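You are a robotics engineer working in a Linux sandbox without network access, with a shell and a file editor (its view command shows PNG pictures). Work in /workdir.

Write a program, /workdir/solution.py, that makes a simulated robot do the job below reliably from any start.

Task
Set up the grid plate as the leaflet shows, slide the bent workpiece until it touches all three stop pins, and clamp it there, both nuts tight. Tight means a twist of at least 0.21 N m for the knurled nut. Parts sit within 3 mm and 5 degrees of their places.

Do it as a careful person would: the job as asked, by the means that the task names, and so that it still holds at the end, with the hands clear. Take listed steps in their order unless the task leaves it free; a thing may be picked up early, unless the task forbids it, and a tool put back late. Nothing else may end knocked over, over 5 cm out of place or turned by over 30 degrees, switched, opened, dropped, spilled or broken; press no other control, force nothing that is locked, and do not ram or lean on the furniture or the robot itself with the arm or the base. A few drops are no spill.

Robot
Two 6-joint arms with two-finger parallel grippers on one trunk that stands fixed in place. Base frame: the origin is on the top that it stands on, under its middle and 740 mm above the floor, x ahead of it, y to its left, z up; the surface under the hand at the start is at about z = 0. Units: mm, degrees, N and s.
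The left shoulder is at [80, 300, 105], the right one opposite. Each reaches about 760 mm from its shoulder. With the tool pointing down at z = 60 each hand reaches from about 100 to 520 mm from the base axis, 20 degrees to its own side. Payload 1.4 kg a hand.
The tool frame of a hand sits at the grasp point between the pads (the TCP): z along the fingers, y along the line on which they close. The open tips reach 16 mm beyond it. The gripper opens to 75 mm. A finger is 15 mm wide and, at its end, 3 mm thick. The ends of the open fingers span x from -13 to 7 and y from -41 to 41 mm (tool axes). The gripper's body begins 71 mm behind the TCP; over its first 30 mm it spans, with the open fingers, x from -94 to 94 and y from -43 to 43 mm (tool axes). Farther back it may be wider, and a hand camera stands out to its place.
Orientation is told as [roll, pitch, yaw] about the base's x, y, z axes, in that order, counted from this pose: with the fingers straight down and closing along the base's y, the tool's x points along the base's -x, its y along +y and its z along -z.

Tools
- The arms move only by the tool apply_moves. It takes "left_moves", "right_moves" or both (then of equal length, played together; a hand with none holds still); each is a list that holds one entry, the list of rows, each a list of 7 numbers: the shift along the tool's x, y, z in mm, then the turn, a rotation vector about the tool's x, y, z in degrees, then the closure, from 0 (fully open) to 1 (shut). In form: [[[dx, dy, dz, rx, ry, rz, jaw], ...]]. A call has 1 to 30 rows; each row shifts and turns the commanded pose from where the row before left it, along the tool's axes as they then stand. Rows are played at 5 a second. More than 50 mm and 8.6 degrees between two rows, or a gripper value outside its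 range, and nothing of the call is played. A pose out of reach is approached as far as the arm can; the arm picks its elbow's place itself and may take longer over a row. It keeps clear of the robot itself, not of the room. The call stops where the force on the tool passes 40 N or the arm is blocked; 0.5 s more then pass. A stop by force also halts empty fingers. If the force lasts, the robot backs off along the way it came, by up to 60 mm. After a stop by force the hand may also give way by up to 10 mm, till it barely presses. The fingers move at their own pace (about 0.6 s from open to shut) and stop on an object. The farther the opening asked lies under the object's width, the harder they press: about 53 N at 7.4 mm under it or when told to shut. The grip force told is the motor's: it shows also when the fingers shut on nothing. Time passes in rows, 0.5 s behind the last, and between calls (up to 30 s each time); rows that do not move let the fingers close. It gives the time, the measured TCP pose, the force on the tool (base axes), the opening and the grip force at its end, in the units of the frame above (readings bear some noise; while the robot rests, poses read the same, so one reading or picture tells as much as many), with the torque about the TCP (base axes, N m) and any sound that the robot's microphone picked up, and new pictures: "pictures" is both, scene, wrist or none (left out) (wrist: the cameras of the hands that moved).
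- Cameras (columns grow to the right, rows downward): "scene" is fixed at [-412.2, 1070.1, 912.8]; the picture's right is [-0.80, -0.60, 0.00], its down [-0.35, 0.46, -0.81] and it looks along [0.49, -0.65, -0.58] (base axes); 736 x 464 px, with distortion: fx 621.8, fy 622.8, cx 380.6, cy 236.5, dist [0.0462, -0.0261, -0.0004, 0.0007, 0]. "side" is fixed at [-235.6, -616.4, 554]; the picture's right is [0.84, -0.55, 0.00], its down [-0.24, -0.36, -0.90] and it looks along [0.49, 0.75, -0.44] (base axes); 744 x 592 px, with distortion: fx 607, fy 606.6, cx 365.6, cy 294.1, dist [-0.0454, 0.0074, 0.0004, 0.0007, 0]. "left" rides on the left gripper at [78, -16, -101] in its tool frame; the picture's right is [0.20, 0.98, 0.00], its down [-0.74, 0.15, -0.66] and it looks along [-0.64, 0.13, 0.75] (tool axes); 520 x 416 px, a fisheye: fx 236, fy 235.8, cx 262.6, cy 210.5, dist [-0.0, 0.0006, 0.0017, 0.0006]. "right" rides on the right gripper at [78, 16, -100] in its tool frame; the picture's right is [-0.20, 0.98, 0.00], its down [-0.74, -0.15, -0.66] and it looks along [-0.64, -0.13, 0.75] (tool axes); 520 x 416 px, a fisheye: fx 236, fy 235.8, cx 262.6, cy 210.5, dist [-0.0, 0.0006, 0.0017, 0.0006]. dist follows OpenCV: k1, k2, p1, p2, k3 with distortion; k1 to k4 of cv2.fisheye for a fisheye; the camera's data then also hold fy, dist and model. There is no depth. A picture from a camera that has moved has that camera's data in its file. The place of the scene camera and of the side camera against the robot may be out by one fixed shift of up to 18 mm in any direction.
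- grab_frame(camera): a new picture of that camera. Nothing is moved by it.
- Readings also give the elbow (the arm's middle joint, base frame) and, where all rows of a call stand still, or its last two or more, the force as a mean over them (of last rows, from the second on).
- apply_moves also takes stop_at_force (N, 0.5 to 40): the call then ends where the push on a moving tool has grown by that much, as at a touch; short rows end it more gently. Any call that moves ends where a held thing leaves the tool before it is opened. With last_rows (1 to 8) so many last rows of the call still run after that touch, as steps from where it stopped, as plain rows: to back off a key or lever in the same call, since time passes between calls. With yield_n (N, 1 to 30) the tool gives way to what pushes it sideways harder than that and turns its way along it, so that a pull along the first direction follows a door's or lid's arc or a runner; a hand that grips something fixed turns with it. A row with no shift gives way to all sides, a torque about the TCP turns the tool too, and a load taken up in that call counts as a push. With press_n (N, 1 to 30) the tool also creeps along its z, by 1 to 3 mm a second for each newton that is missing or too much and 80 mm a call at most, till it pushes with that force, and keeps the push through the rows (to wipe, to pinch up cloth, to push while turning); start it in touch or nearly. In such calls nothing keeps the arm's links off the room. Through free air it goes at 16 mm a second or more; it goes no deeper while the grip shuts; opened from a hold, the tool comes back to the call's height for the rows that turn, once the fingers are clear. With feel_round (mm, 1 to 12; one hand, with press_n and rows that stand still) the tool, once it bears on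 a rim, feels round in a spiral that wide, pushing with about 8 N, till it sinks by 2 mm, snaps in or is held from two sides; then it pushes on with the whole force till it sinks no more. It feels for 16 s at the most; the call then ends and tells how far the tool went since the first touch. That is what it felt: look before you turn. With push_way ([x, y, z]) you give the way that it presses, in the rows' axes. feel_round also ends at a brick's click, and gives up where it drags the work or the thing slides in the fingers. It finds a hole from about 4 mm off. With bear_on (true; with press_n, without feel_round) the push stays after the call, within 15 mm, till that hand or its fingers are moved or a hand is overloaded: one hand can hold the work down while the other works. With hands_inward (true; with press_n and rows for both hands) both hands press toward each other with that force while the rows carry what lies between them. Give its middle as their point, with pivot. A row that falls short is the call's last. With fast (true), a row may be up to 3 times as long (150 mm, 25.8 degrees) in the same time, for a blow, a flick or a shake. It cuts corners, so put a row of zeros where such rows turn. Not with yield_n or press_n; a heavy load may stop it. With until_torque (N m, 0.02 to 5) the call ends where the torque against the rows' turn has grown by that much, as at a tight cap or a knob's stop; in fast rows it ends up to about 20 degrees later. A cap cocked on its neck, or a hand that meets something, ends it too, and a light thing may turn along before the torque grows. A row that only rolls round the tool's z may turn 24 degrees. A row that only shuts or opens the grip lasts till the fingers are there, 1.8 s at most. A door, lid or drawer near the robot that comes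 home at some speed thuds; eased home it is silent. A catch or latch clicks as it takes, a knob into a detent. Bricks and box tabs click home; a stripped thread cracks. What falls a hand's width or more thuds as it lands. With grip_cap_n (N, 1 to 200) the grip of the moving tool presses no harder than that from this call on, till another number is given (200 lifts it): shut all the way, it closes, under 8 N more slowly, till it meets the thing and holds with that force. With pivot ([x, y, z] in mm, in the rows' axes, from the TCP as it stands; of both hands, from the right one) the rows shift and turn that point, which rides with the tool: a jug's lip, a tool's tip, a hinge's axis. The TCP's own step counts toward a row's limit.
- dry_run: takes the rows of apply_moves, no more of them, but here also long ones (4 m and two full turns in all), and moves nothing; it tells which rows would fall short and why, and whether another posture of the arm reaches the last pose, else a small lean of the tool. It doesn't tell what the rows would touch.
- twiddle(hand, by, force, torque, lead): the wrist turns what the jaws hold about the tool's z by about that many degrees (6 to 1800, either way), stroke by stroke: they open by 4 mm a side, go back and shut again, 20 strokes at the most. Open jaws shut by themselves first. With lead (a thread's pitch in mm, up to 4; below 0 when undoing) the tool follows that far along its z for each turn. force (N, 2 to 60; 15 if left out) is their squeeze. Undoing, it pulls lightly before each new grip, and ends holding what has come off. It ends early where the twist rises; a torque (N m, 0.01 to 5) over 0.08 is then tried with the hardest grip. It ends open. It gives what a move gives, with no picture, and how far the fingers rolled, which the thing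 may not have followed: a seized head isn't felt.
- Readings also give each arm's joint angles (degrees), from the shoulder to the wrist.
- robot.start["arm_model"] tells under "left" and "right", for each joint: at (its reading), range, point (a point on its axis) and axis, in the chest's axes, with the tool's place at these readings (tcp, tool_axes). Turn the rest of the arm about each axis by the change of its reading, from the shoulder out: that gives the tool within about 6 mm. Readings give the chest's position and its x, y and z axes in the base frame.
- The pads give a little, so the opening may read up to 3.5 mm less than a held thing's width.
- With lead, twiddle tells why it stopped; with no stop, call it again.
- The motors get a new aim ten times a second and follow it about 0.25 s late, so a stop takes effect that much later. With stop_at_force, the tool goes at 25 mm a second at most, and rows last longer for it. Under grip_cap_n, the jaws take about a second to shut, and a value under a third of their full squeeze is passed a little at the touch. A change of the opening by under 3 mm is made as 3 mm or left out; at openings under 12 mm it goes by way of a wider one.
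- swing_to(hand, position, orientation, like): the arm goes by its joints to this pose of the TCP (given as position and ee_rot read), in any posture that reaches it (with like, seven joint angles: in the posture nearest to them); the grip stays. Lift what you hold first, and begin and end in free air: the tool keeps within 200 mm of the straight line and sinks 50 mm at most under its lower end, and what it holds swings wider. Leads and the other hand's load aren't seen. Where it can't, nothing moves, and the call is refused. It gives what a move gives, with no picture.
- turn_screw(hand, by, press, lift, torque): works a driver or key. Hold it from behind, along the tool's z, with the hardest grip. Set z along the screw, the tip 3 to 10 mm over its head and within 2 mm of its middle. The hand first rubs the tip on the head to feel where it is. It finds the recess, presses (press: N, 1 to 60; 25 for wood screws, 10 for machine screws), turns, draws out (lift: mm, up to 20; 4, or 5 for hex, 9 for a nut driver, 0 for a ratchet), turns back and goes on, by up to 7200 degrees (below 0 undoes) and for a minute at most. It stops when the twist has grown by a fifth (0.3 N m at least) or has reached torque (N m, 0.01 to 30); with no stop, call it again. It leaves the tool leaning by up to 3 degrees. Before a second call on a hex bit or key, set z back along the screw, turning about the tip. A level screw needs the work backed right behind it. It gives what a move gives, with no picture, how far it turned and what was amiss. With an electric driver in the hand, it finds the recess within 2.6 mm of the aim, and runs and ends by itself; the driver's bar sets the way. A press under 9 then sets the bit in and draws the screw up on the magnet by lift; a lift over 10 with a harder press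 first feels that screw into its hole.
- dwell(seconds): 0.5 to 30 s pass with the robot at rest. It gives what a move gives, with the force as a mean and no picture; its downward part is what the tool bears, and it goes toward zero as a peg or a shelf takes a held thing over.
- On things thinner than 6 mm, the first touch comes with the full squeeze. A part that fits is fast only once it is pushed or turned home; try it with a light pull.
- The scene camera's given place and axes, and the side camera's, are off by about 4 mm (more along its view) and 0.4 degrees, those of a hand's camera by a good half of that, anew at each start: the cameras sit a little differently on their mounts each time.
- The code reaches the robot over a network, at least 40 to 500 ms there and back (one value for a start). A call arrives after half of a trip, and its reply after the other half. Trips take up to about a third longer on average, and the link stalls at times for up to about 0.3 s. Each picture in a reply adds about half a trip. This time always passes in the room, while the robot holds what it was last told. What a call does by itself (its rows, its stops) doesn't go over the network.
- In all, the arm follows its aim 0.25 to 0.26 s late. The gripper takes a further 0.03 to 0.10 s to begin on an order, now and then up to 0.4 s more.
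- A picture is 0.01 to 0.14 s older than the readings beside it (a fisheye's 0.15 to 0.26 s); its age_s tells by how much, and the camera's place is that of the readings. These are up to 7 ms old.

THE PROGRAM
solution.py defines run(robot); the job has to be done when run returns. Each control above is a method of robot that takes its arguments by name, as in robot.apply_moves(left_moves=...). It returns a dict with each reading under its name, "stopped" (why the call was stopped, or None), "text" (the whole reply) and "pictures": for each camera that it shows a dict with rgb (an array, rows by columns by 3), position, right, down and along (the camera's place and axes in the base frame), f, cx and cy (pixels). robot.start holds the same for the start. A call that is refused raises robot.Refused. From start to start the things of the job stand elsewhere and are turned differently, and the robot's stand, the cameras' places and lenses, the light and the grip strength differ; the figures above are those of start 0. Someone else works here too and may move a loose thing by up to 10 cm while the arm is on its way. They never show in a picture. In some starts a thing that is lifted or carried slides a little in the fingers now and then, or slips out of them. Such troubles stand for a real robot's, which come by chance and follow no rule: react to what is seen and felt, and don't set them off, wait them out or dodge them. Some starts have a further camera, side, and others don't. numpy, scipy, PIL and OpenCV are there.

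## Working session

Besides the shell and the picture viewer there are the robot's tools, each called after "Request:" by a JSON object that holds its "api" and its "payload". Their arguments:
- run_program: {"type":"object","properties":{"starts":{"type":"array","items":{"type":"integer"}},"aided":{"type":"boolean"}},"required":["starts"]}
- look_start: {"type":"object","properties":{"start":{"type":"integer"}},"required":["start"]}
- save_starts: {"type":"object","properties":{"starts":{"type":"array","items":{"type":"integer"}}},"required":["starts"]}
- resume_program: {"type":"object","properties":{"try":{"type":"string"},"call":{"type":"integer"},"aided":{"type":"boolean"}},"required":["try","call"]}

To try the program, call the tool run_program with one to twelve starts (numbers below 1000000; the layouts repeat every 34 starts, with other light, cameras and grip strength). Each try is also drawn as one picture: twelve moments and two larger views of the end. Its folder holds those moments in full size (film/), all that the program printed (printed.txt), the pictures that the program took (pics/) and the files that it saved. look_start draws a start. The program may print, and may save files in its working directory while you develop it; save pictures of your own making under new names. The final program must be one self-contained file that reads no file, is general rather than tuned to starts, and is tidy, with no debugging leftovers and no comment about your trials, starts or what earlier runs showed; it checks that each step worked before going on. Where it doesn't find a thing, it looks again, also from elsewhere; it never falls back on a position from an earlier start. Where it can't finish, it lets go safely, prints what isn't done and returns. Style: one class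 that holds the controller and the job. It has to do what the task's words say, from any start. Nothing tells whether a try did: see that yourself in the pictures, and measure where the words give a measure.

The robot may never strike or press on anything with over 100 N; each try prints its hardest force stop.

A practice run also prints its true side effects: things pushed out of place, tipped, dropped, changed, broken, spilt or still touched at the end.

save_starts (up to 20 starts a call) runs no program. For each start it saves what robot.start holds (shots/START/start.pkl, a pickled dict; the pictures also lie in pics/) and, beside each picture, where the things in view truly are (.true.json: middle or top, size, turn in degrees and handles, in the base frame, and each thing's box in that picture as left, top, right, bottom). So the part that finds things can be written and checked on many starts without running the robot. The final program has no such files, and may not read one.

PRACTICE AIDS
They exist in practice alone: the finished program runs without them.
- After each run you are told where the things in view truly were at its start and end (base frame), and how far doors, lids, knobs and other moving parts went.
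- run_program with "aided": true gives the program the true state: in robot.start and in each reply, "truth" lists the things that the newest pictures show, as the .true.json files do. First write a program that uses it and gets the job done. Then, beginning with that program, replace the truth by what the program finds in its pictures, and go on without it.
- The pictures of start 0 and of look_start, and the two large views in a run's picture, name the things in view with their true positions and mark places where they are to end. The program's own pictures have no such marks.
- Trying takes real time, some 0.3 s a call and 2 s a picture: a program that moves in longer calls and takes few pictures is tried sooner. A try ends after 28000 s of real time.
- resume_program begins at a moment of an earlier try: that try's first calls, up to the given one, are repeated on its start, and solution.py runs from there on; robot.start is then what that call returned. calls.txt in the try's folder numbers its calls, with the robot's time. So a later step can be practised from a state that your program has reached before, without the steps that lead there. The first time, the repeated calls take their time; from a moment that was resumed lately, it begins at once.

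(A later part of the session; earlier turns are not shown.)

```bash
cd /workdir && cat src/c_arm.py src/d_cal.py src/e_plan.py
```

```text
class Fixturer:
    """Drives both arms, keeps a model of the bench and does the job."""

    def __init__(self, robot):
        self.robot = robot
        self.arms = [self.new_arm(name) for name in SIDE]
        self.plate = self.busy = None
        self.parts, self.furniture, self.leaflet, self.rack = [], [], [], []
        self.clear, self.bin, self.known = np.zeros((3, *CELLS.shape[:2]), bool)

    # ---- Arms

    def new_arm(self, name):
        start = self.robot.start
        tool = read_pose(start, name)
        q = joints_for(SIDE[name], tool)
        mount = np.linalg.inv(tool) @ camera_pose(start["pictures"][name])
        return Record(name=name, side=SIDE[name], q=q, aim=q.copy(), slack=0.0, jaw=0.0, force=np.zeros(3),
                      width=start[name + "_width"], given_mount=mount, mount=mount, errors=ERROR_MEAN.copy(),
                      base=np.eye(4), sightings=[], held=None)

    def note(self, arm, tool):
        q = joints_for(arm.side, tool)
        arm.slack = np.clip(arm.slack + (q[0] - arm.q[0]) / JOINT_PLAY, -1, 1)
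        arm.q = q

    def take_reply(self, reply):
        self.reply = reply
        for arm in self.arms:
            self.note(arm, read_pose(reply, arm.name))
            arm.width = reply[arm.name + "_width"]
            arm.force = np.array(reply.get(arm.name + "_mean force", reply[arm.name + "_wrist_force"]))
        return reply

    def joints(self, arm):
        return arm.q + joint_errors(arm.errors, arm.q, arm.slack)

    def tool(self, arm, q=None):
        return arm.base @ chain(arm.side, self.joints(arm) if q is None else q)[0] @ pose(position=arm.errors[12] * Z)

    def solve(self, arm, tool):
        return joints_for(arm.side, np.linalg.inv(arm.base) @ tool @ pose(position=-arm.errors[12] * Z))

    def aims(self, arm, path):
        """Commands that lead each moving joint by its friction and play, and leave the others slack."""
        at, way, slack, out = self.joints(arm), np.zeros(6), arm.slack, [arm.aim]
        for q in path:
            moving = np.abs(q - at) > 0.05
            way, at = np.where(moving, np.sign(q - at), way), np.where(moving, q, at)
            slack = way[0] or slack
            out.append(at + way * FRICTION - joint_errors(arm.errors, at - arm.errors[:6], slack))
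        return np.array(out), way

    def play(self, paths, free=True, **options):
        """Moves arms along (arm, joint path) pairs of equal length. Tells why they stopped short, if they did."""
        plans = [(arm, *self.aims(arm, path)) for arm, path in paths]
        limits = (135, 24) if options.get("fast") else (45, 8)
        cuts = np.max([row_lengths(steps_between(chain(arm.side, aims)[0]), *limits) for arm, aims, _ in plans], 0)
        clock = np.concatenate([[0]] + [k + np.linspace(0, 1, int(cut) + 2)[1:] for k, cut in enumerate(cuts)])
        for first in range(0, len(clock) - 1, 30):
            moves = {}
            for arm, aims, _ in plans:
                part = resample(aims, np.arange(len(aims)), clock[first:first + 31])
                moves[arm.name + "_moves"] = [[[*step, arm.jaw] for step in steps_between(chain(arm.side, part)[0]).tolist()]]
                arm.aim = part[-1]
            stopped = self.take_reply(self.robot.apply_moves(pictures="none", **moves, **options))["stopped"]
            if stopped:
                for arm, _, _ in plans:
                    arm.aim = arm.q.copy()
                return stopped
        for arm, _, way in plans if free else ():
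            surplus = arm.aim - arm.q - way * FRICTION
            beyond = np.sign(surplus) * np.maximum(np.abs(surplus) - np.where(way, 0.35, FRICTION + 0.1), 0)
            arm.aim = arm.aim - beyond - 0.3 * np.abs(way) * (surplus - beyond)
        return None

    def sweep(self, arm, stations, rows=0):
        """A path by the joints through stations, gentle at both ends."""
        stations = [self.joints(arm), *stations]
        fine = np.vstack([np.linspace(a, b, 24, endpoint=False) for a, b in zip(stations, stations[1:])] + [stations[-1]])
        clock = np.r_[0, np.cumsum(row_lengths(steps_between(self.tool(arm, fine)), 32, 6.5) + 1e-6)]
        rows = max(rows, int(clock[-1]) + 3)
        speed = np.minimum(np.minimum(np.arange(rows) + 1, np.arange(rows, 0, -1)), 3)
        return resample(fine, clock, np.cumsum(speed) / speed.sum() * clock[-1])

    def line(self, arm, goal, step, start=None):
        """The joint path that takes the tool straight to a pose, in steps of so many mm."""
        start = self.tool(arm) if start is None else start
        change = as_change(np.linalg.inv(start) @ goal)
        rows = int(max(np.linalg.norm(change[:3]) / step, np.linalg.norm(change[3:]) / 4)) + 1
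        return self.solve(arm, np.array([start @ nudge(change * (k + 1) / rows) for k in range(rows)]))

    def glide(self, arm, goal, step=8, free=True, **options):
        """Takes the tool straight to a pose, as far as that is in reach."""
        path = self.line(arm, goal, step)
        path = path[np.cumprod(self.reachable(arm, path, -1)) > 0]
        return self.play([(arm, path)], free, **options) if len(path) else "out of reach"

    def settle(self, arm, goal, point=(0, 0, 0), within=0.6, tries=7):
        """Brings a point of the tool to where it lies at a near pose. Each joint that moves adds scatter, so few do."""
        weight = np.array([1, 1, 0.6, 0.9, 0.9, 0.5])
        for _ in range(tries):
            q = self.joints(arm)
            _, joints, axes = chain(arm.side, q)
            tool, joints = self.tool(arm), place(arm.base, joints)
            at = place(tool, np.asarray(point, float))
            miss = weight * np.r_[place(goal, np.asarray(point, float)) - at, as_change(goal @ np.linalg.inv(tool))[3:]]
            if np.linalg.norm(miss[:2]) < within and np.linalg.norm(miss) < 2 * within:
                return True
            effect = weight[:, None] * np.vstack([np.radians(np.cross(axes, at - joints)).T, axes.T])
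            choices = []
            for code in range(1, 64):
                used = effect * (code >> np.arange(6) & 1)
                change = np.linalg.solve(used.T @ used + 0.01 * np.eye(6), used.T @ miss)
                choices.append((np.sum((miss - used @ change) ** 2) + np.sum((JOINT_SCATTER * used) ** 2), code, change))
            self.play([(arm, [q + min(choices)[2]])])
        return False

    def set_jaw(self, arm, width, rows):
        """Opens or shuts the fingers over so many rows, the arm at rest; with no rows, during its next move."""
        jaws = np.linspace(1 - arm.width / 75, 1 - width / 75, rows + 1)[1:].clip(0, 1)
        arm.jaw = float(np.clip(1 - width / 75, 0, 1))
        if rows:
            moves = {arm.name + "_moves": [[[0] * 6 + [jaw] for jaw in jaws.tolist()]]}
            self.take_reply(self.robot.apply_moves(pictures="none", **moves))

    def look(self, arm):
        picture = self.robot.grab_frame(camera=arm.name)["pictures"][arm.name]
        self.note(arm, camera_pose(picture) @ np.linalg.inv(arm.given_mount))
        return Record(arm=arm, rgb=picture["rgb"], q=arm.q, slack=arm.slack, width=arm.width,
                      lens=(picture["f"], picture["fy"], picture["cx"], picture["cy"], *picture["dist"]),
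                      others=[(other, other.q) for other in self.arms])

    # ---- Calibration

    def camera(self, arm, q, slack, errors=None):
        errors = arm.errors if errors is None else errors
        tool = base_error(arm.side, errors) @ chain(arm.side, q + joint_errors(errors, q, slack))[0]
        return tool @ nudge([0, 0, errors[12], *errors[9:12]]) @ arm.mount

    def develop(self, view):
        """Adds to a picture its colours, the camera's pose and the mask of what the hand leaves in sight."""
        arm = view.arm
        logs = np.log(view.rgb * arm.gains + 4, dtype=np.float32)
        soft = np.log(cv2.GaussianBlur(view.rgb * arm.gains, (0, 0), 1.1) + 4)
        view.light, view.hue = logs.mean(2), soft[..., ::2] - soft[..., 1:2]
        view.mat = np.linalg.norm(view.hue - MAT_HUE, axis=-1) < 0.17
        view.grey = (np.linalg.norm(view.hue, axis=-1) < 0.22) & ~view.mat
        view.tints, view.camera = {}, nudge([0, 0, 0, *arm.errors[9:12]]) @ arm.mount
        rows, columns = np.indices(view.mat.shape)
        view.lit = (np.hypot(columns - view.lens[2], rows - view.lens[3]) < 254) & (np.minimum(rows, columns) > 1)
        view.free = view.lit & ~cover(view, hand_pieces(view.width), 3)
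        view.camera = self.camera(arm, view.q, view.slack)
        view.mat_light = np.median(view.light[view.mat & view.free]) if (view.mat & view.free).sum() > 500 else np.log(70)
        return view

    def learn_camera(self, arm, views):
        """Finds a camera's colour cast from the hand's grey, and its true place from the open fingers."""
        mean = np.mean([view.rgb for view in views], 0).astype(np.float32)
        grey = mean[370:410, 230:290].mean((0, 1))
        arm.gains = grey.mean() / grey
        image = cv2.GaussianBlur(np.sqrt(mean * arm.gains), (0, 0), 0.7)
        image = image.mean(2) + 2 * np.abs(image[..., 1] - image[..., 0])
        half, depth = views[0].width / 2, np.arange(2, 32, 2.0)
        edges = [np.c_[6.15 + 0 * depth, half + 3.05 + 0.143 * depth + 0.0015 * depth ** 2, 16 - depth],
                 np.linspace([4.7, half, 16], [-2, half, 16], 5),
                 np.linspace([6.15, half + 1.1, 16], [6.15, half + 2, 16], 3),
                 np.c_[-3.5 - 1.4 * depth, half + 0 * depth, 16 - 1.593 * depth - 0.011 * depth ** 2]]
        points, normals = [], []
        for sign in (1, -1):
            inner = project(views[0], np.array([0, sign * (half + 5), -8]), arm.mount)
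            for edge in edges:
                pixels = project(views[0], edge * [1, sign, 1], arm.mount)
                normal = unit(np.gradient(pixels, axis=0)[:, ::-1] * [1, -1])
                points.append(edge * [1, sign, 1])
                normals.append(normal * np.sign((pixels.mean(0) - inner) @ normal.mean(0)))
        points, normals, shift = np.vstack(points), np.vstack(normals), np.zeros(3)
        for reach in (14, 8, 5, 3, 2, 2):
            pixels = project(views[0], points - shift, arm.mount)
            along = np.arange(-reach - 1, reach + 1.1, 0.5)
            profile = sample(image, pixels[:, None] + normals[:, None] * along[:, None])
            rise = profile[:, 4:] - profile[:, :-4]
            best = np.clip(rise.argmax(1), 1, rise.shape[1] - 2)
            around = np.take_along_axis(rise, best[:, None] + [-1, 0, 1], 1).T
            seen = pixels + normals * (along[best + 2] + 0.5 * peak_offset(*around))[:, None]
            weight = np.clip(around[1] / 1.5, 0, 1) * (around[1] > 0.4)
            shift = least_squares(
                lambda x: np.r_[weight * ((project(views[0], points - x, arm.mount) - seen) * normals).sum(1), 0.05 * x],
                shift, loss="cauchy", f_scale=max(0.4, reach / 4)).x
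        arm.mount = shifted(arm.mount, shift)

    def add_sighting(self, view, fix):
        spread = 0.3 ** 2 * np.linalg.inv(fix.jacobian.T @ fix.jacobian) + np.diag([0.8] * 3 + [0.22] * 3) ** 2
        view.arm.sightings.append(Record(q=view.q, slack=view.slack, pivot=fix.pivot, camera=fix.camera,
                                         weight=np.linalg.cholesky(np.linalg.inv(spread)).T))

    def calibrate(self):
        """Fits both arms' errors and the plate's place to all sightings of the plate."""
        def plate_at(x):
            return pose(turn(Z, x[2]), [x[0], x[1], PLATE_TOP])

        def misses(x):
            out = []
            for arm, errors in zip(self.arms, x[3:].reshape(2, -1)):
                out.append((errors - ERROR_MEAN) / ERROR_SPREAD)
                if arm.sightings:
                    q, slack, pivot, camera, weight = stacks[arm.name]
                    holes = shifted(plate_at(x), -HOLE_DEPTH_SEEN * Z) @ pivot
                    seen = self.camera(arm, q, slack, errors) @ np.linalg.inv(camera) @ pivot
                    out.append(np.einsum("nij,nj->ni", weight, as_change(np.linalg.inv(holes) @ seen)).ravel())
            return np.concatenate(out)

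        stacks = {arm.name: [np.array([getattr(s, key) for s in arm.sightings])
                             for key in ("q", "slack", "pivot", "camera", "weight")] for arm in self.arms}
        guess = np.concatenate([self.plate[:2, 3], [heading(self.plate[:3, 0])], *[arm.errors for arm in self.arms]])
        fit = least_squares(misses, guess, loss="soft_l1", f_scale=2.5, ftol=1e-4)
        self.plate = plate_at(fit.x)
        for arm, errors in zip(self.arms, fit.x[3:].reshape(2, -1)):
            arm.errors, arm.base = errors, base_error(arm.side, errors)
        return fit

    def sight_plate(self, view):
        """Uses a picture for the calibration if it shows enough of the plate. Gives the holes' fit."""
        arm = view.arm
        view.camera = self.camera(arm, view.q, view.slack)
        expected = None if self.plate is None else np.linalg.inv(self.plate) @ view.camera
        if arm.sightings:
            if sample(view.free.astype(np.float32), project(view, HOLES, expected)).sum() < 7:
                return None
            fix = track_holes(view, expected, HOLES, (14, 5, 3) if len(arm.sightings) < 5 else (6, 3))
        else:
            fix = lock_lattice(view)
            if fix is None:
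                return None
            names = name_holes(view, fix)
            if expected is not None:
                names = [entry for entry in names if np.trace(entry[1][:3, :3].T @ expected[:3, :3]) > 2.7]
            if len(names) < 2 or names[0][0] < max(12, names[1][0] + 6):
                return None
            fix = track_holes(view, names[0][1], HOLES, (4, 3))
        if fix is None or len(fix.holes) < 7 or fix.miss > 0.7:
            return None
        if self.plate is None:
            self.plate = view.camera @ np.linalg.inv(fix.camera)
        self.add_sighting(view, fix)
        self.calibrate()
        view.camera = self.camera(arm, view.q, view.slack)
        return fix

    # ---- Planning

    def obstacles(self, arm, ignore=None):
        """Everything that an arm has to keep clear of, but for the bench top, the plate and its own links."""
        shapes = MAST + self.furniture + arm_solids(-arm.side, mirrored(-arm.side, PARK))
        if self.plate is not None:
            shapes += [solid(self.plate @ pose(position=GRID[name]), (0, 0, STUD_HEIGHT), 4) for name in STUDS]
        for part in self.parts:
            if part is not ignore and part.grip is None and part.at is not None:
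                shapes += part_solids(part)
        return shapes

    def clearance(self, arm, q, width, shapes, load=None):
        """For each row of joint angles, the gap to the bench top or the plate, and that to all else."""
        tool, joints = self.tool(arm, q), chain(arm.side, q)[1]
        balls = hand_balls(width) if load is None else np.vstack([hand_balls(width), load])
        points, radii = place(tool, balls[:, :3]), balls[:, 3]
        beside = np.min([(gap(link, points) - radii).min(1) for link in arm_solids(arm.side, q)[:3]], 0)
        links = [joints[:, 2] + (joints[:, 3] - joints[:, 2]) * share for share in (0, 0.25, 0.5, 0.75, 1)]
        links += [joints[:, 1] + (joints[:, 2] - joints[:, 1]) * share for share in (0.5, 0.75)] + [joints[:, 4]]
        links, thick = np.stack(links, 1), np.array([55, 55, 52, 48, 42, 48, 48, 45])
        below = np.minimum((points[..., 2] - radii).min(1), (links[..., 2] - thick).min(1))
        if self.plate is not None:
            below = np.minimum(below, (gap(self.plate_solid(), points) - radii).min(1))
        middle = place(tool, np.array([[0, 0, -70.0]]))
        span = np.linalg.norm(balls[:, :3] - [0, 0, -70], axis=1).max() + 60
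        for shape in shapes:
            near = gap(shape, middle)[:, 0] < span
            beside = np.minimum(beside, (gap(shape, links) - thick).min(1))
            if near.any():
                beside[near] = np.minimum(beside[near], (gap(shape, points[near]) - radii).min(1))
        return below, beside

    def plate_solid(self):
        return solid(shifted(self.plate, -PLATE_TOP * Z), (*PLATE_HALF, PLATE_TOP))

    def reachable(self, arm, q, spare=2.0):
        read = q - arm.errors[:6]
        with np.errstate(invalid="ignore"):
            return ((read > JOINT_LOW + spare) & (read < JOINT_HIGH - spare)).all(-1) & (q[..., 2] > -62)

    def route(self, arm, goal):
        """Stations of a free way by the joints to a goal, or None."""
        start, shapes = self.joints(arm), self.obstacles(arm)
        width = max(arm.width, 75 * (1 - arm.jaw))
        load = arm.held and load_balls(arm.held)
        ends = np.minimum(*self.clearance(arm, np.array([start, goal]), width, shapes, load))
        known = {}

        def free(a, b):
            key = a.tobytes() + b.tobytes()
            if key not in known:
                q = np.linspace(a, b, int(np.abs((b - a) * [2, 2, 2, 1.4, 1, 0.6]).max() / 4) + 2)
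                away = [np.abs((q - end) * [5, 5, 5, 4, 3, 1]).max(1) for end in (start, goal)]
                need = np.minimum(TRAVEL_GAP, np.minimum(ends[0] + 0.15 * away[0], ends[1] + 0.15 * away[1]) - 1.5)
                known[key] = self.reachable(arm, q[1:-1], 0).all() and (
                    np.minimum(*self.clearance(arm, q, width, shapes, load)) > need).all()
            return known[key]

        def ways_up(q):
            lifts = [q + [0, -lean, -bend, 0, 0, 0] for lean, bend in ((4, 3), (10, 3), (5, 14), (22, 0))]
            return lifts + [np.array([q[0], -12, 14, -12, q[4] / 2, q[5]]), np.array([q[0], -12, 14, -30, 0, q[5]])]

        options = [[]] + [[q] for q in ways_up(start) + ways_up(goal)]
        options += [[a, b] for a in ways_up(start) for b in ways_up(goal)]
        options.sort(key=lambda via: effort(np.diff([start, *via, goal], axis=0)).sum())
        for via in options:
            stations = [start, *via, goal]
            if all(free(a, b) for a, b in zip(stations, stations[1:])):
                return stations[1:]
        return None

    def travel(self, arm, goal):
        """Takes an arm to joint angles through free air. Tells whether it got there."""
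        for other in self.arms:
            if other is not arm and not self.park(other):
                return False
        self.busy = arm
        return self.go(arm, goal)

    def go(self, arm, goal):
        stations = self.route(arm, goal)
        if stations is None or self.play([(arm, self.sweep(arm, stations))]):
            return False
        return np.abs(self.joints(arm) - goal).max() < 3

    def park(self, arm):
        goal = mirrored(arm.side, PARK)
        return np.abs(arm.q + arm.errors[:6] - goal).max() < 5 or self.go(arm, goal)

    def view_poses(self, arm, target, distance, rate):
        """Free poses from which a hand's camera sees a point, best first. rate(lines of sight, joints) is their cost."""
        turns = np.array(np.meshgrid(np.arange(-180, 180, 15), np.arange(-60, 36, 12), np.arange(-45, 46, 15))).reshape(3, -1)
        rotations = turn(Z, turns[0]) @ turn(Y, turns[1]) @ turn(X, turns[2]) @ DOWN
        spot = place(arm.mount, distance * unit(np.array([0, -0.42, 1])))
        tools = pose(rotations, target - rotations @ spot)
        q = self.solve(arm, tools)
        good = self.reachable(arm, q, 4)
        q, eyes = q[good], (tools[good] @ arm.mount)[:, :3, 3]
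        order = np.argsort(rate(unit(target - eyes), q) + 0.1 * effort(q - self.joints(arm)))
        shapes, load = self.obstacles(arm), arm.held and load_balls(arm.held)
        for batch in np.split(order, range(24, len(order), 24)):
            room = np.minimum(*self.clearance(arm, q[batch], 75 * (1 - arm.jaw), shapes, load))
            sight = np.linspace(eyes[batch], target - 45 * unit(target - eyes[batch]), 12, axis=1)
            open_view = np.min([gap(shape, sight).min(1) for shape in shapes + arm_solids(arm.side, q[batch])[:3]], 0)
            yield from q[batch[(room > 12) & (open_view > 10)]]

    def look_at(self, arm, target, distances, rate):
        """A picture of a point from a fitting pose, or None."""
        for distance in distances:
            for _, q in zip(range(4), self.view_poses(arm, target, distance, rate)):
                if self.travel(arm, q):
                    return self.develop(self.look(arm))
        return None
```

```bash
cd /workdir && cat src/f_find.py src/f_grasp.py src/g_act.py
```

```text
    # ---- Finding things

    def bare(self, view, but=None):
        """A picture without the robot, the leaflet and the parts that are known."""
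        shapes = MAST + self.leaflet
        for arm, q in view.others:
            shapes += arm_solids(arm.side, q + arm.errors[:6])[:3 if arm is view.arm else None]
        pieces = [place(part.at, corners) for part in self.parts if part is not but and part.at is not None
                  for _, corners in part.kind.pieces]
        return Record(**{**vars(view), "free": view.free & ~shade_of(view, shapes) & ~cover(view, pieces, 3)})

    def floors(self, kind, point):
        """The heights that a part near a point could rest on."""
        point = point * (X + Y) + 10 * Z
        tops = [0.0] if gap(self.plate_solid(), point[None])[0] > -9 else []
        if min(gap(shape, point[None])[0] for shape in self.rack + [self.plate_solid()]) < 8:
            tops.append(PLATE_TOP)
        for part in self.parts:
            if part.at is not None and part.kind is not kind and np.linalg.norm((middle(part) - point)[:2]) < part.kind.size / 2:
                tops.append(place(part.at, part.kind.pieces[0][1])[:, 2].max())
        return tops

    def trials(self, kind, point, leaning):
        """Poses that a part near a point may have, each with a handicap for being unlikely."""
        turns = [(stance[:3, :3], 0.02 * bool(k)) for k, (stance, _) in enumerate(kind.stances)]
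        if leaning:
            axes = [Y] if kind.closing is None else [X, -X, Y, -Y]
            turns += [(turn(axis, tilt), 0.06) for axis in axes for tilt in ((30, 50, 70, 110, 135) if kind.closing is None else (20,))]
        out = []
        for rotation, handicap in turns:
            even = kind.closing is None and abs(rotation[2, 2]) > 0.99
            for turned in turn(Z, np.arange(0, 360, 360 if even else 15)) @ rotation:
                at = pose(turned, (point - turned @ kind.middle) * (X + Y) - (kind.corners @ turned[2]).min() * Z)
                out += [(shifted(at, top * Z), handicap) for top in self.floors(kind, point)]
        if kind in (PAD, PIN) and gap(self.plate_solid(), point[None] * (X + Y))[0] <= 0:
            out.append((pose(position=point * (X + Y) + (PLATE_TOP - PEG_LENGTH) * Z), -0.02))
        return out

    def explain(self, views, kinds, point, leaning=False):
        """The kinds and poses that explain what the pictures show at a point, as records with a score, best first."""
        def worth(view):
            sight = point - view.camera[:3, 3]
            around = project(view, point + dots((-0.4, 0, 0.4), (-0.4, 0, 0.4)) * kinds[0].size)
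            return sample(view.free.astype(np.float32), around).mean() ** 2 * np.maximum(-sight[2], 0) / np.linalg.norm(sight) ** 2.5

        views = sorted(views, key=worth, reverse=True)[:4]
        views = [view for view in views if worth(view) >= 0.3 * worth(views[0])]
        out = []
        for kind in kinds:
            poses, handicaps = zip(*self.trials(kind, point, leaning))
            out += [Record(kind=kind, at=at, grip=None, score=score - handicap)
                    for (score, at), handicap in zip(match(views, kind, point, poses), handicaps)]
        return sorted(out, key=lambda guess: -guess.score)

    def spots(self, views, colours, cells):
        """For each colour, the points at which the pictures agree on a patch of it, the clearest first."""
        out = {colour: [] for colour in colours}
        for level in LEVELS:
            points = cells + level * Z
            mean, _ = overhead(views, points, colours)
            room = np.min([gap(shape, points) for shape in FEET + self.leaflet], 0) > 8
            room &= np.min([np.hypot(points[..., 0] - 60, points[..., 1] - 300 * side) for side in (1, -1)], 0) < 760
            for colour in colours:
                size = 9.0 if colour == "steel" else 1.3
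                allowed = room & (np.min([gap(shape, points) for shape in self.rack], 0, initial=9) > 0) if colour == "black" else room
                peak = cv2.GaussianBlur(mean[colour], (0, 0), size) - cv2.GaussianBlur(mean[colour], (0, 0), 4 * size)
                found = allowed & (peak > 0.2) & (peak == cv2.dilate(peak, disc(6 * size)))
                out[colour] += zip(peak[found], points[found])
        return {colour: [point for _, point in sorted(found, key=lambda entry: -entry[0])] for colour, found in out.items()}

    def recognise(self, views, kinds, cells=CELLS, but=None):
        """Parts of some kinds that the pictures show and that are not known yet, best first."""
        views, found = [self.bare(view, but) for view in views], []
        for colour, points in self.spots(views, list(dict.fromkeys(kind.colour for kind in kinds)), cells).items():
            tried, alike = [], [kind for kind in kinds if kind.colour == colour]
            for point in points[:24]:
                if all(np.linalg.norm((point - other)[:2]) > 12 for other in tried):
                    guess = self.explain(views, alike, point)[0]
                    if 0.1 < guess.score < 0.5 and colour != "black":
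                        guess = self.explain(views, alike, middle(guess), True)[0]
                    tried += [point, middle(guess)]
                    found.append(guess)
        kept = []
        for guess in sorted(found, key=lambda guess: -guess.score):
            if guess.score > 0.2 and all(gap(shape, middle(guess)[None])[0] > 8 for other in kept for shape in part_solids(other)):
                kept.append(guess)
        return kept

    def map_bench(self, views):
        """Finds where the bench is clear, the leaflet, the rack and the bin."""
        (mean, most), (_, higher) = (overhead(views, CELLS + level * Z, ("mat", "white", "black", "brass")) for level in LEVELS)
        self.clear = (most["mat"] > 0) & (higher["mat"] > 0)
        known = np.min([gap(shape, CELLS + Z) for shape in FEET + [self.plate_solid()]], 0) < 8
        self.leaflet = find_leaflet((most["mat"] > 0) | known, mean["white"])
        self.rack = find_rack((most["mat"] == 0) & ~known, mean["black"])
        yellow = cv2.morphologyEx((mean["brass"] > 0.5).view(np.uint8), cv2.MORPH_OPEN, disc(32))
        self.bin = (cv2.dilate(yellow, disc(24)) > 0) & ~self.clear

    def map_clutter(self):
        """Takes all that is neither clear nor known for an obstacle."""
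        rest = ~self.clear
        shapes = FEET + self.rack + [self.plate_solid()] + [shape for part in self.parts if part.at is not None for shape in part_solids(part)]
        known = np.min([gap(shape, CELLS[rest] + z * Z) for shape in shapes + self.leaflet for z in (1, 20)], 0) < 14
        self.known[rest] |= known
        rest = cv2.morphologyEx((rest & ~self.known).view(np.uint8), cv2.MORPH_OPEN, disc(4)) > 0
        self.furniture = self.leaflet + self.rack + [patch(rest, CLUTTER_HEIGHT), patch(self.bin, BIN_HEIGHT)]

    def sunk(self, kind, at):
        """How far a part at a pose has to rise to come out of a hole or off a stud."""
        local = np.linalg.inv(self.plate) @ at
        name = min(GRID, key=lambda name: np.linalg.norm((GRID[name] - local[:3, 3])[:2]))
        if np.linalg.norm((GRID[name] - local[:3, 3])[:2]) > 5 or local[2, 2] < 0.9:
            return 0.0
        return max(0.0, (STUD_HEIGHT if name in STUDS and kind.bores else 0) - local[2, 3])

    def stop(self, kind, at, cost=0.0, name=None):
        """A place where a part can be taken or left."""
        return Record(at=at, cost=cost, name=name, rise=self.sunk(kind, at) + 16)

    def relays(self, part):
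        """Places to leave a part so as to take it anew: spare holes, and free spots on the bench."""
        kind, stops = part.kind, []
        shapes = self.obstacles(self.arms[0], part) + arm_solids(1, PARK)[:1]
        if kind in (PAD, PIN):
            for name in ("A1", "A3", "A5", "D5", "G1", "G3", "G5"):
                at = self.plate @ pose(position=GRID[name] - PEG_LENGTH * Z)
                if min(gap(shape, place(at, 20 * Z[None]))[0] for shape in shapes) > 18:
                    stops.append(self.stop(kind, at, 2.5, name))
        spots = np.array([[x, y, 12.0] for x in range(60, 521, 20) for y in range(-700, 701, 20)])
        room = np.min([gap(shape, spots) for shape in shapes + [self.plate_solid()]], 0)
        room = room - np.linalg.norm(kind.corners - kind.middle, axis=1).max()
        spots, room = spots[room > 20], room[room > 20]
        wishes = [middle(part), self.plate[:3, 3], (200, 0, 0), (380, 0, 0)]
        wishes += [(x, y * side, 0) for x, y in ((260, 130), (330, 300), (230, 480)) for side in (1, -1)]
        chosen = {np.argmin(np.linalg.norm(spots - wish, axis=1) - 3 * np.minimum(room, 60)) for wish in wishes if len(spots)}
        for k in sorted(chosen):
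            for stance, cost in kind.stances:
                even = kind.closing is None and abs(stance[2, 2]) > 0.9
                for yaw in range(0, 360, 360 if even else 30):
                    at = pose(turn(Z, yaw)) @ stance
                    at = shifted(at, (spots[k] - place(at, kind.middle)) * [1, 1, 0])
                    stops.append(self.stop(kind, at, cost + 2 * ramp(room[k], 50, 20)))
        return stops

    def rate_reach(self, arm, kind, stop, grasps):
        """The tool poses for each spin of a part and each grasp, and their costs as far as reach and the bench go."""
        tools = (stop.at @ kind.spins)[:, None] @ grasps
        cost = np.full(tools.shape[:2], np.inf, np.float32)
        likely = (tools[..., 2, 2] < -0.45) & (np.abs(tools[..., 2, 1]) < 0.3)
        likely[likely] = (tools[likely][:, 2] @ HAND_EXTREMES).min(1) > 0.5
        tools_left = tools[likely]
        q = self.solve(arm, tools_left)
        read = q - arm.errors[:6]
        spare = np.minimum(np.minimum(read - JOINT_LOW, JOINT_HIGH - read).min(1), q[:, 2] + 62)
        lean = np.degrees(np.arcsin(np.abs(tools_left[:, 2, :2])))
        rated = (2 * ramp(spare, 14, 3) + (lean[:, 0] / 40) ** 2 + lean[:, 1] / 8 + np.abs(q[:, 4]) / 90
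                 + np.abs(q[:, 5]) / 200 + ramp(q[:, 2], 0, -60))
        cost[likely] = np.where(spare > 3, rated, np.inf)
        return tools, cost

    def rate_room(self, arm, kind, stop, tools, shapes):
        """The further cost of tool poses for how near the hand comes to things there and on its ways in and out."""
        ways = np.array([tools, shifted(tools, stop.rise * Z), (tools + hover(tools)) / 2, hover(tools)])
        q = self.solve(arm, ways)
        good = self.reachable(arm, q).all(0)
        cost = np.full(len(tools), np.inf)
        if good.any():
            gaps = self.clearance(arm, q[:, good].reshape(-1, 6), kind.width + JAW_ROOM, shapes)
            below, beside = np.reshape(gaps, (2, len(ways), -1)).min(1)
            cost[good] = np.where((below > 0.5) & (beside > 1.5), 1.5 * ramp(below, 3, 0.5) + 6 * ramp(beside, 14, 1.5) ** 2, np.inf)
        return cost

    def plan(self, part, goal, holder=None):
        """The next step on the cheapest chain of carries to a goal: the arm, the stop and the tool's pose there.
        That is a grasp, or, for a part in a hand, where to leave it. None if there is no such chain."""
        kind = part.kind
        grasps, grasp_costs = kind.grasps, kind.grasp_costs + 4
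        if holder:
            grasps, grasp_costs = np.concatenate([grasps, [np.linalg.inv(part.grip)]]), np.r_[grasp_costs, np.inf]
        stops = [goal] + ([] if holder else [self.stop(kind, part.at, np.inf)])
        shapes = [self.obstacles(arm, part) for arm in self.arms]
        checked, costs, best = {}, [], None
        for enough in (13 if holder is None else 6, np.inf):
            costs += [[self.rate_reach(arm, kind, stop, grasps)[1].min(0) for arm in self.arms] for stop in stops[len(costs):]]
            table = np.array(costs)
            if kind is NUT:
                table[0][:, np.abs(grasps[:, 2, 2]) < 0.998] = np.inf
            for _ in range(1500):
                for key, (cost, _) in checked.items():
                    table[key] = cost
                total, steps = cheapest_chain(table, np.array([stop.cost for stop in stops]), grasp_costs,
                                              holder and self.arms.index(holder))
                doubtful = [key for key in steps if key not in checked]
                if total > enough or not doubtful:
                    break
                for key in doubtful:
                    stop, arm = stops[key[0]], self.arms[key[1]]
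                    tools, cost = (a[:, 0] for a in self.rate_reach(arm, kind, stop, grasps[key[2], None]))
                    left = np.isfinite(cost)
                    cost[left] += self.rate_room(arm, kind, stop, tools[left], shapes[key[1]])
                    checked[key] = cost.min(), tools[cost.argmin()]
            if steps and not doubtful:
                best = Record(arm=self.arms[steps[0][1]], stop=stops[steps[0][0]], tool=checked[steps[0]][1], cost=total)
            if best and total <= enough:
                break
            stops += self.relays(part)
        return best

    # ---- Handling

    def unhidden(self, view, part=None):
        """A picture without what the robot or the parts hide, of those only the ones before a given part."""
        eye, pieces = view.camera[:3, 3], []
        for other in self.parts:
            if other is not part and other.at is not None:
                if part is None or np.linalg.norm(middle(other) - eye) < np.linalg.norm(middle(part) - eye):
                    pieces += [place(other.at, corners) for _, corners in other.kind.pieces]
        return Record(**{**vars(view), "free": view.free & ~cover(view, pieces, 2)})

    def refit(self, view, part, frame, spread):
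        """Corrects a part's pose from a picture, if it is about where it was taken to be."""
        view = self.unhidden(view, part)
        for reaches in ((9, 6, 4, 3, 2, 2), (22, 14, 9, 6, 4, 3, 2, 2)):
            fit = fit_outline([view], part.kind, part.at, frame, spread, reaches)
            if fit.quality > 0.55:
                part.at = fit.at
                return True
        return False

    def refit_resting(self, view, part, spread):
        turning = 1 if part.kind.closing is None and abs(part.at[2, 2]) > 0.9 else 2 * spread
        return self.refit(view, part, pose(position=middle(part)), [spread, spread, 2, 0.7, 0.7, turning])

    def refit_held(self, view, part):
        tool = self.tool(view.arm)
        part.at = tool @ part.grip
        found = self.refit(view, part, tool, [2.5, 0.5, 1.5, 1.5, 3, 1.5])
        part.grip = np.linalg.inv(tool) @ part.at
        return found

    def plate_in(self, view):
        """The plate's pose as one picture has it, which cancels what is left of the arm's errors there."""
        fix = track_holes(self.unhidden(view), np.linalg.inv(self.plate) @ view.camera, HOLES, (6, 3), 0.6)
        if fix is None or fix.miss > 0.6:
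            return self.plate
        return view.camera @ np.linalg.inv(fix.camera) @ pose(position=HOLE_DEPTH_SEEN * Z)

    def inspect(self, part):
        """Looks at a resting part from above and near by."""
        at = middle(part)
        for arm in sorted(self.arms, key=lambda arm: abs(np.hypot(at[0] - 60, at[1] - 300 * arm.side) - 280) - 40 * (arm is self.busy)):
            self.set_jaw(arm, 75, 0)
            view = self.look_at(arm, at, (160, 200, 260), lambda sight, q: 8 * (1 + sight[:, 2]) + np.abs(q[:, 4]) / 40)
            if view is not None:
                return self.refit_resting(view, part, 5)
        return False

    def take(self, part, step):
        """Grasps a part and lifts it. Tells whether it is in the hand."""
        arm, kind = step.arm, part.kind
        self.set_jaw(arm, kind.width + JAW_ROOM, 0)
        if not self.travel(arm, self.solve(arm, hover(step.tool))):
            return False
        before = part.at
        if not self.refit_resting(self.develop(self.look(arm)), part, 1.5):
            return False
        moved = part.at @ np.linalg.inv(before)
        if np.linalg.norm(place(moved, step.tool[:3, 3]) - step.tool[:3, 3]) > 8:
            return False
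        tool = moved @ step.tool
        self.glide(arm, tool @ pose(position=-4 * Z), 9)
        self.settle(arm, tool, within=0.9, tries=3)
        self.set_jaw(arm, 0, 4)
        if abs(arm.width + 1.5 - kind.width) > 3.5:
            self.let_go(arm, kind)
            return False
        anchor = place(np.linalg.inv(part.at), tool[:3, 3])
        anchor = anchor * Z if kind.closing is None else place(np.linalg.inv(part.at) @ tool, np.zeros(3))
        part.grip, arm.held = squared(kind, np.linalg.inv(self.tool(arm)) @ part.at, anchor), part
        self.glide(arm, shifted(self.tool(arm), step.stop.rise * Z), 5)
        return True

    def let_go(self, arm, kind):
        """Opens the fingers and backs away."""
        if arm.held:
            arm.held.at = self.tool(arm) @ arm.held.grip
            arm.held.grip = arm.held = None
        self.set_jaw(arm, kind.width + JAW_ROOM - 4, 3)
        self.glide(arm, hover(self.tool(arm)), 8)

    def tool_for(self, part, at, near):
        """The tool's pose, closest to a given one, that holds a part at a pose."""
        spin = 0
        if part.kind.closing is None:
            local = np.linalg.inv(at) @ near @ part.grip
            spin = np.degrees(np.arctan2(local[1, 0] - local[0, 1], local[0, 0] + local[1, 1]))
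        return at @ pose(turn(Z, spin)) @ np.linalg.inv(part.grip)

    def put(self, part, step):
        """Carries the part in the hand to a stop and sets it down. It stays in the hand if that cannot be done."""
        arm, stop = step.arm, step.stop
        if not self.travel(arm, self.solve(arm, shifted(step.tool, stop.rise * Z))):
            return False
        view = self.develop(self.look(arm))
        self.refit_held(view, part)
        if stop.name is None:
            tool = self.tool_for(part, stop.at, step.tool)
            self.glide(arm, shifted(tool, 3 * Z), 6)
            self.glide(arm, shifted(tool, -2.5 * Z), 2, False)
            return True
        at = self.plate_in(view) @ np.linalg.inv(self.plate) @ stop.at
        return self.seat(arm, part, at, self.tool_for(part, at, step.tool), stop.rise - 16)

    def seat(self, arm, part, at, tool, depth):
        """Lowers a held part into its hole or over its stud."""
        point = part.grip[:3, 3]
        self.glide(arm, shifted(tool, (depth + 4) * Z), 5)
        self.settle(arm, shifted(tool, (depth + 2) * Z), point, 0.5)
        self.glide(arm, shifted(tool, max(depth - 7, 0) * Z), 2, False)
        self.glide(arm, shifted(tool, -1.5 * Z), 3, False)
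        return True
```

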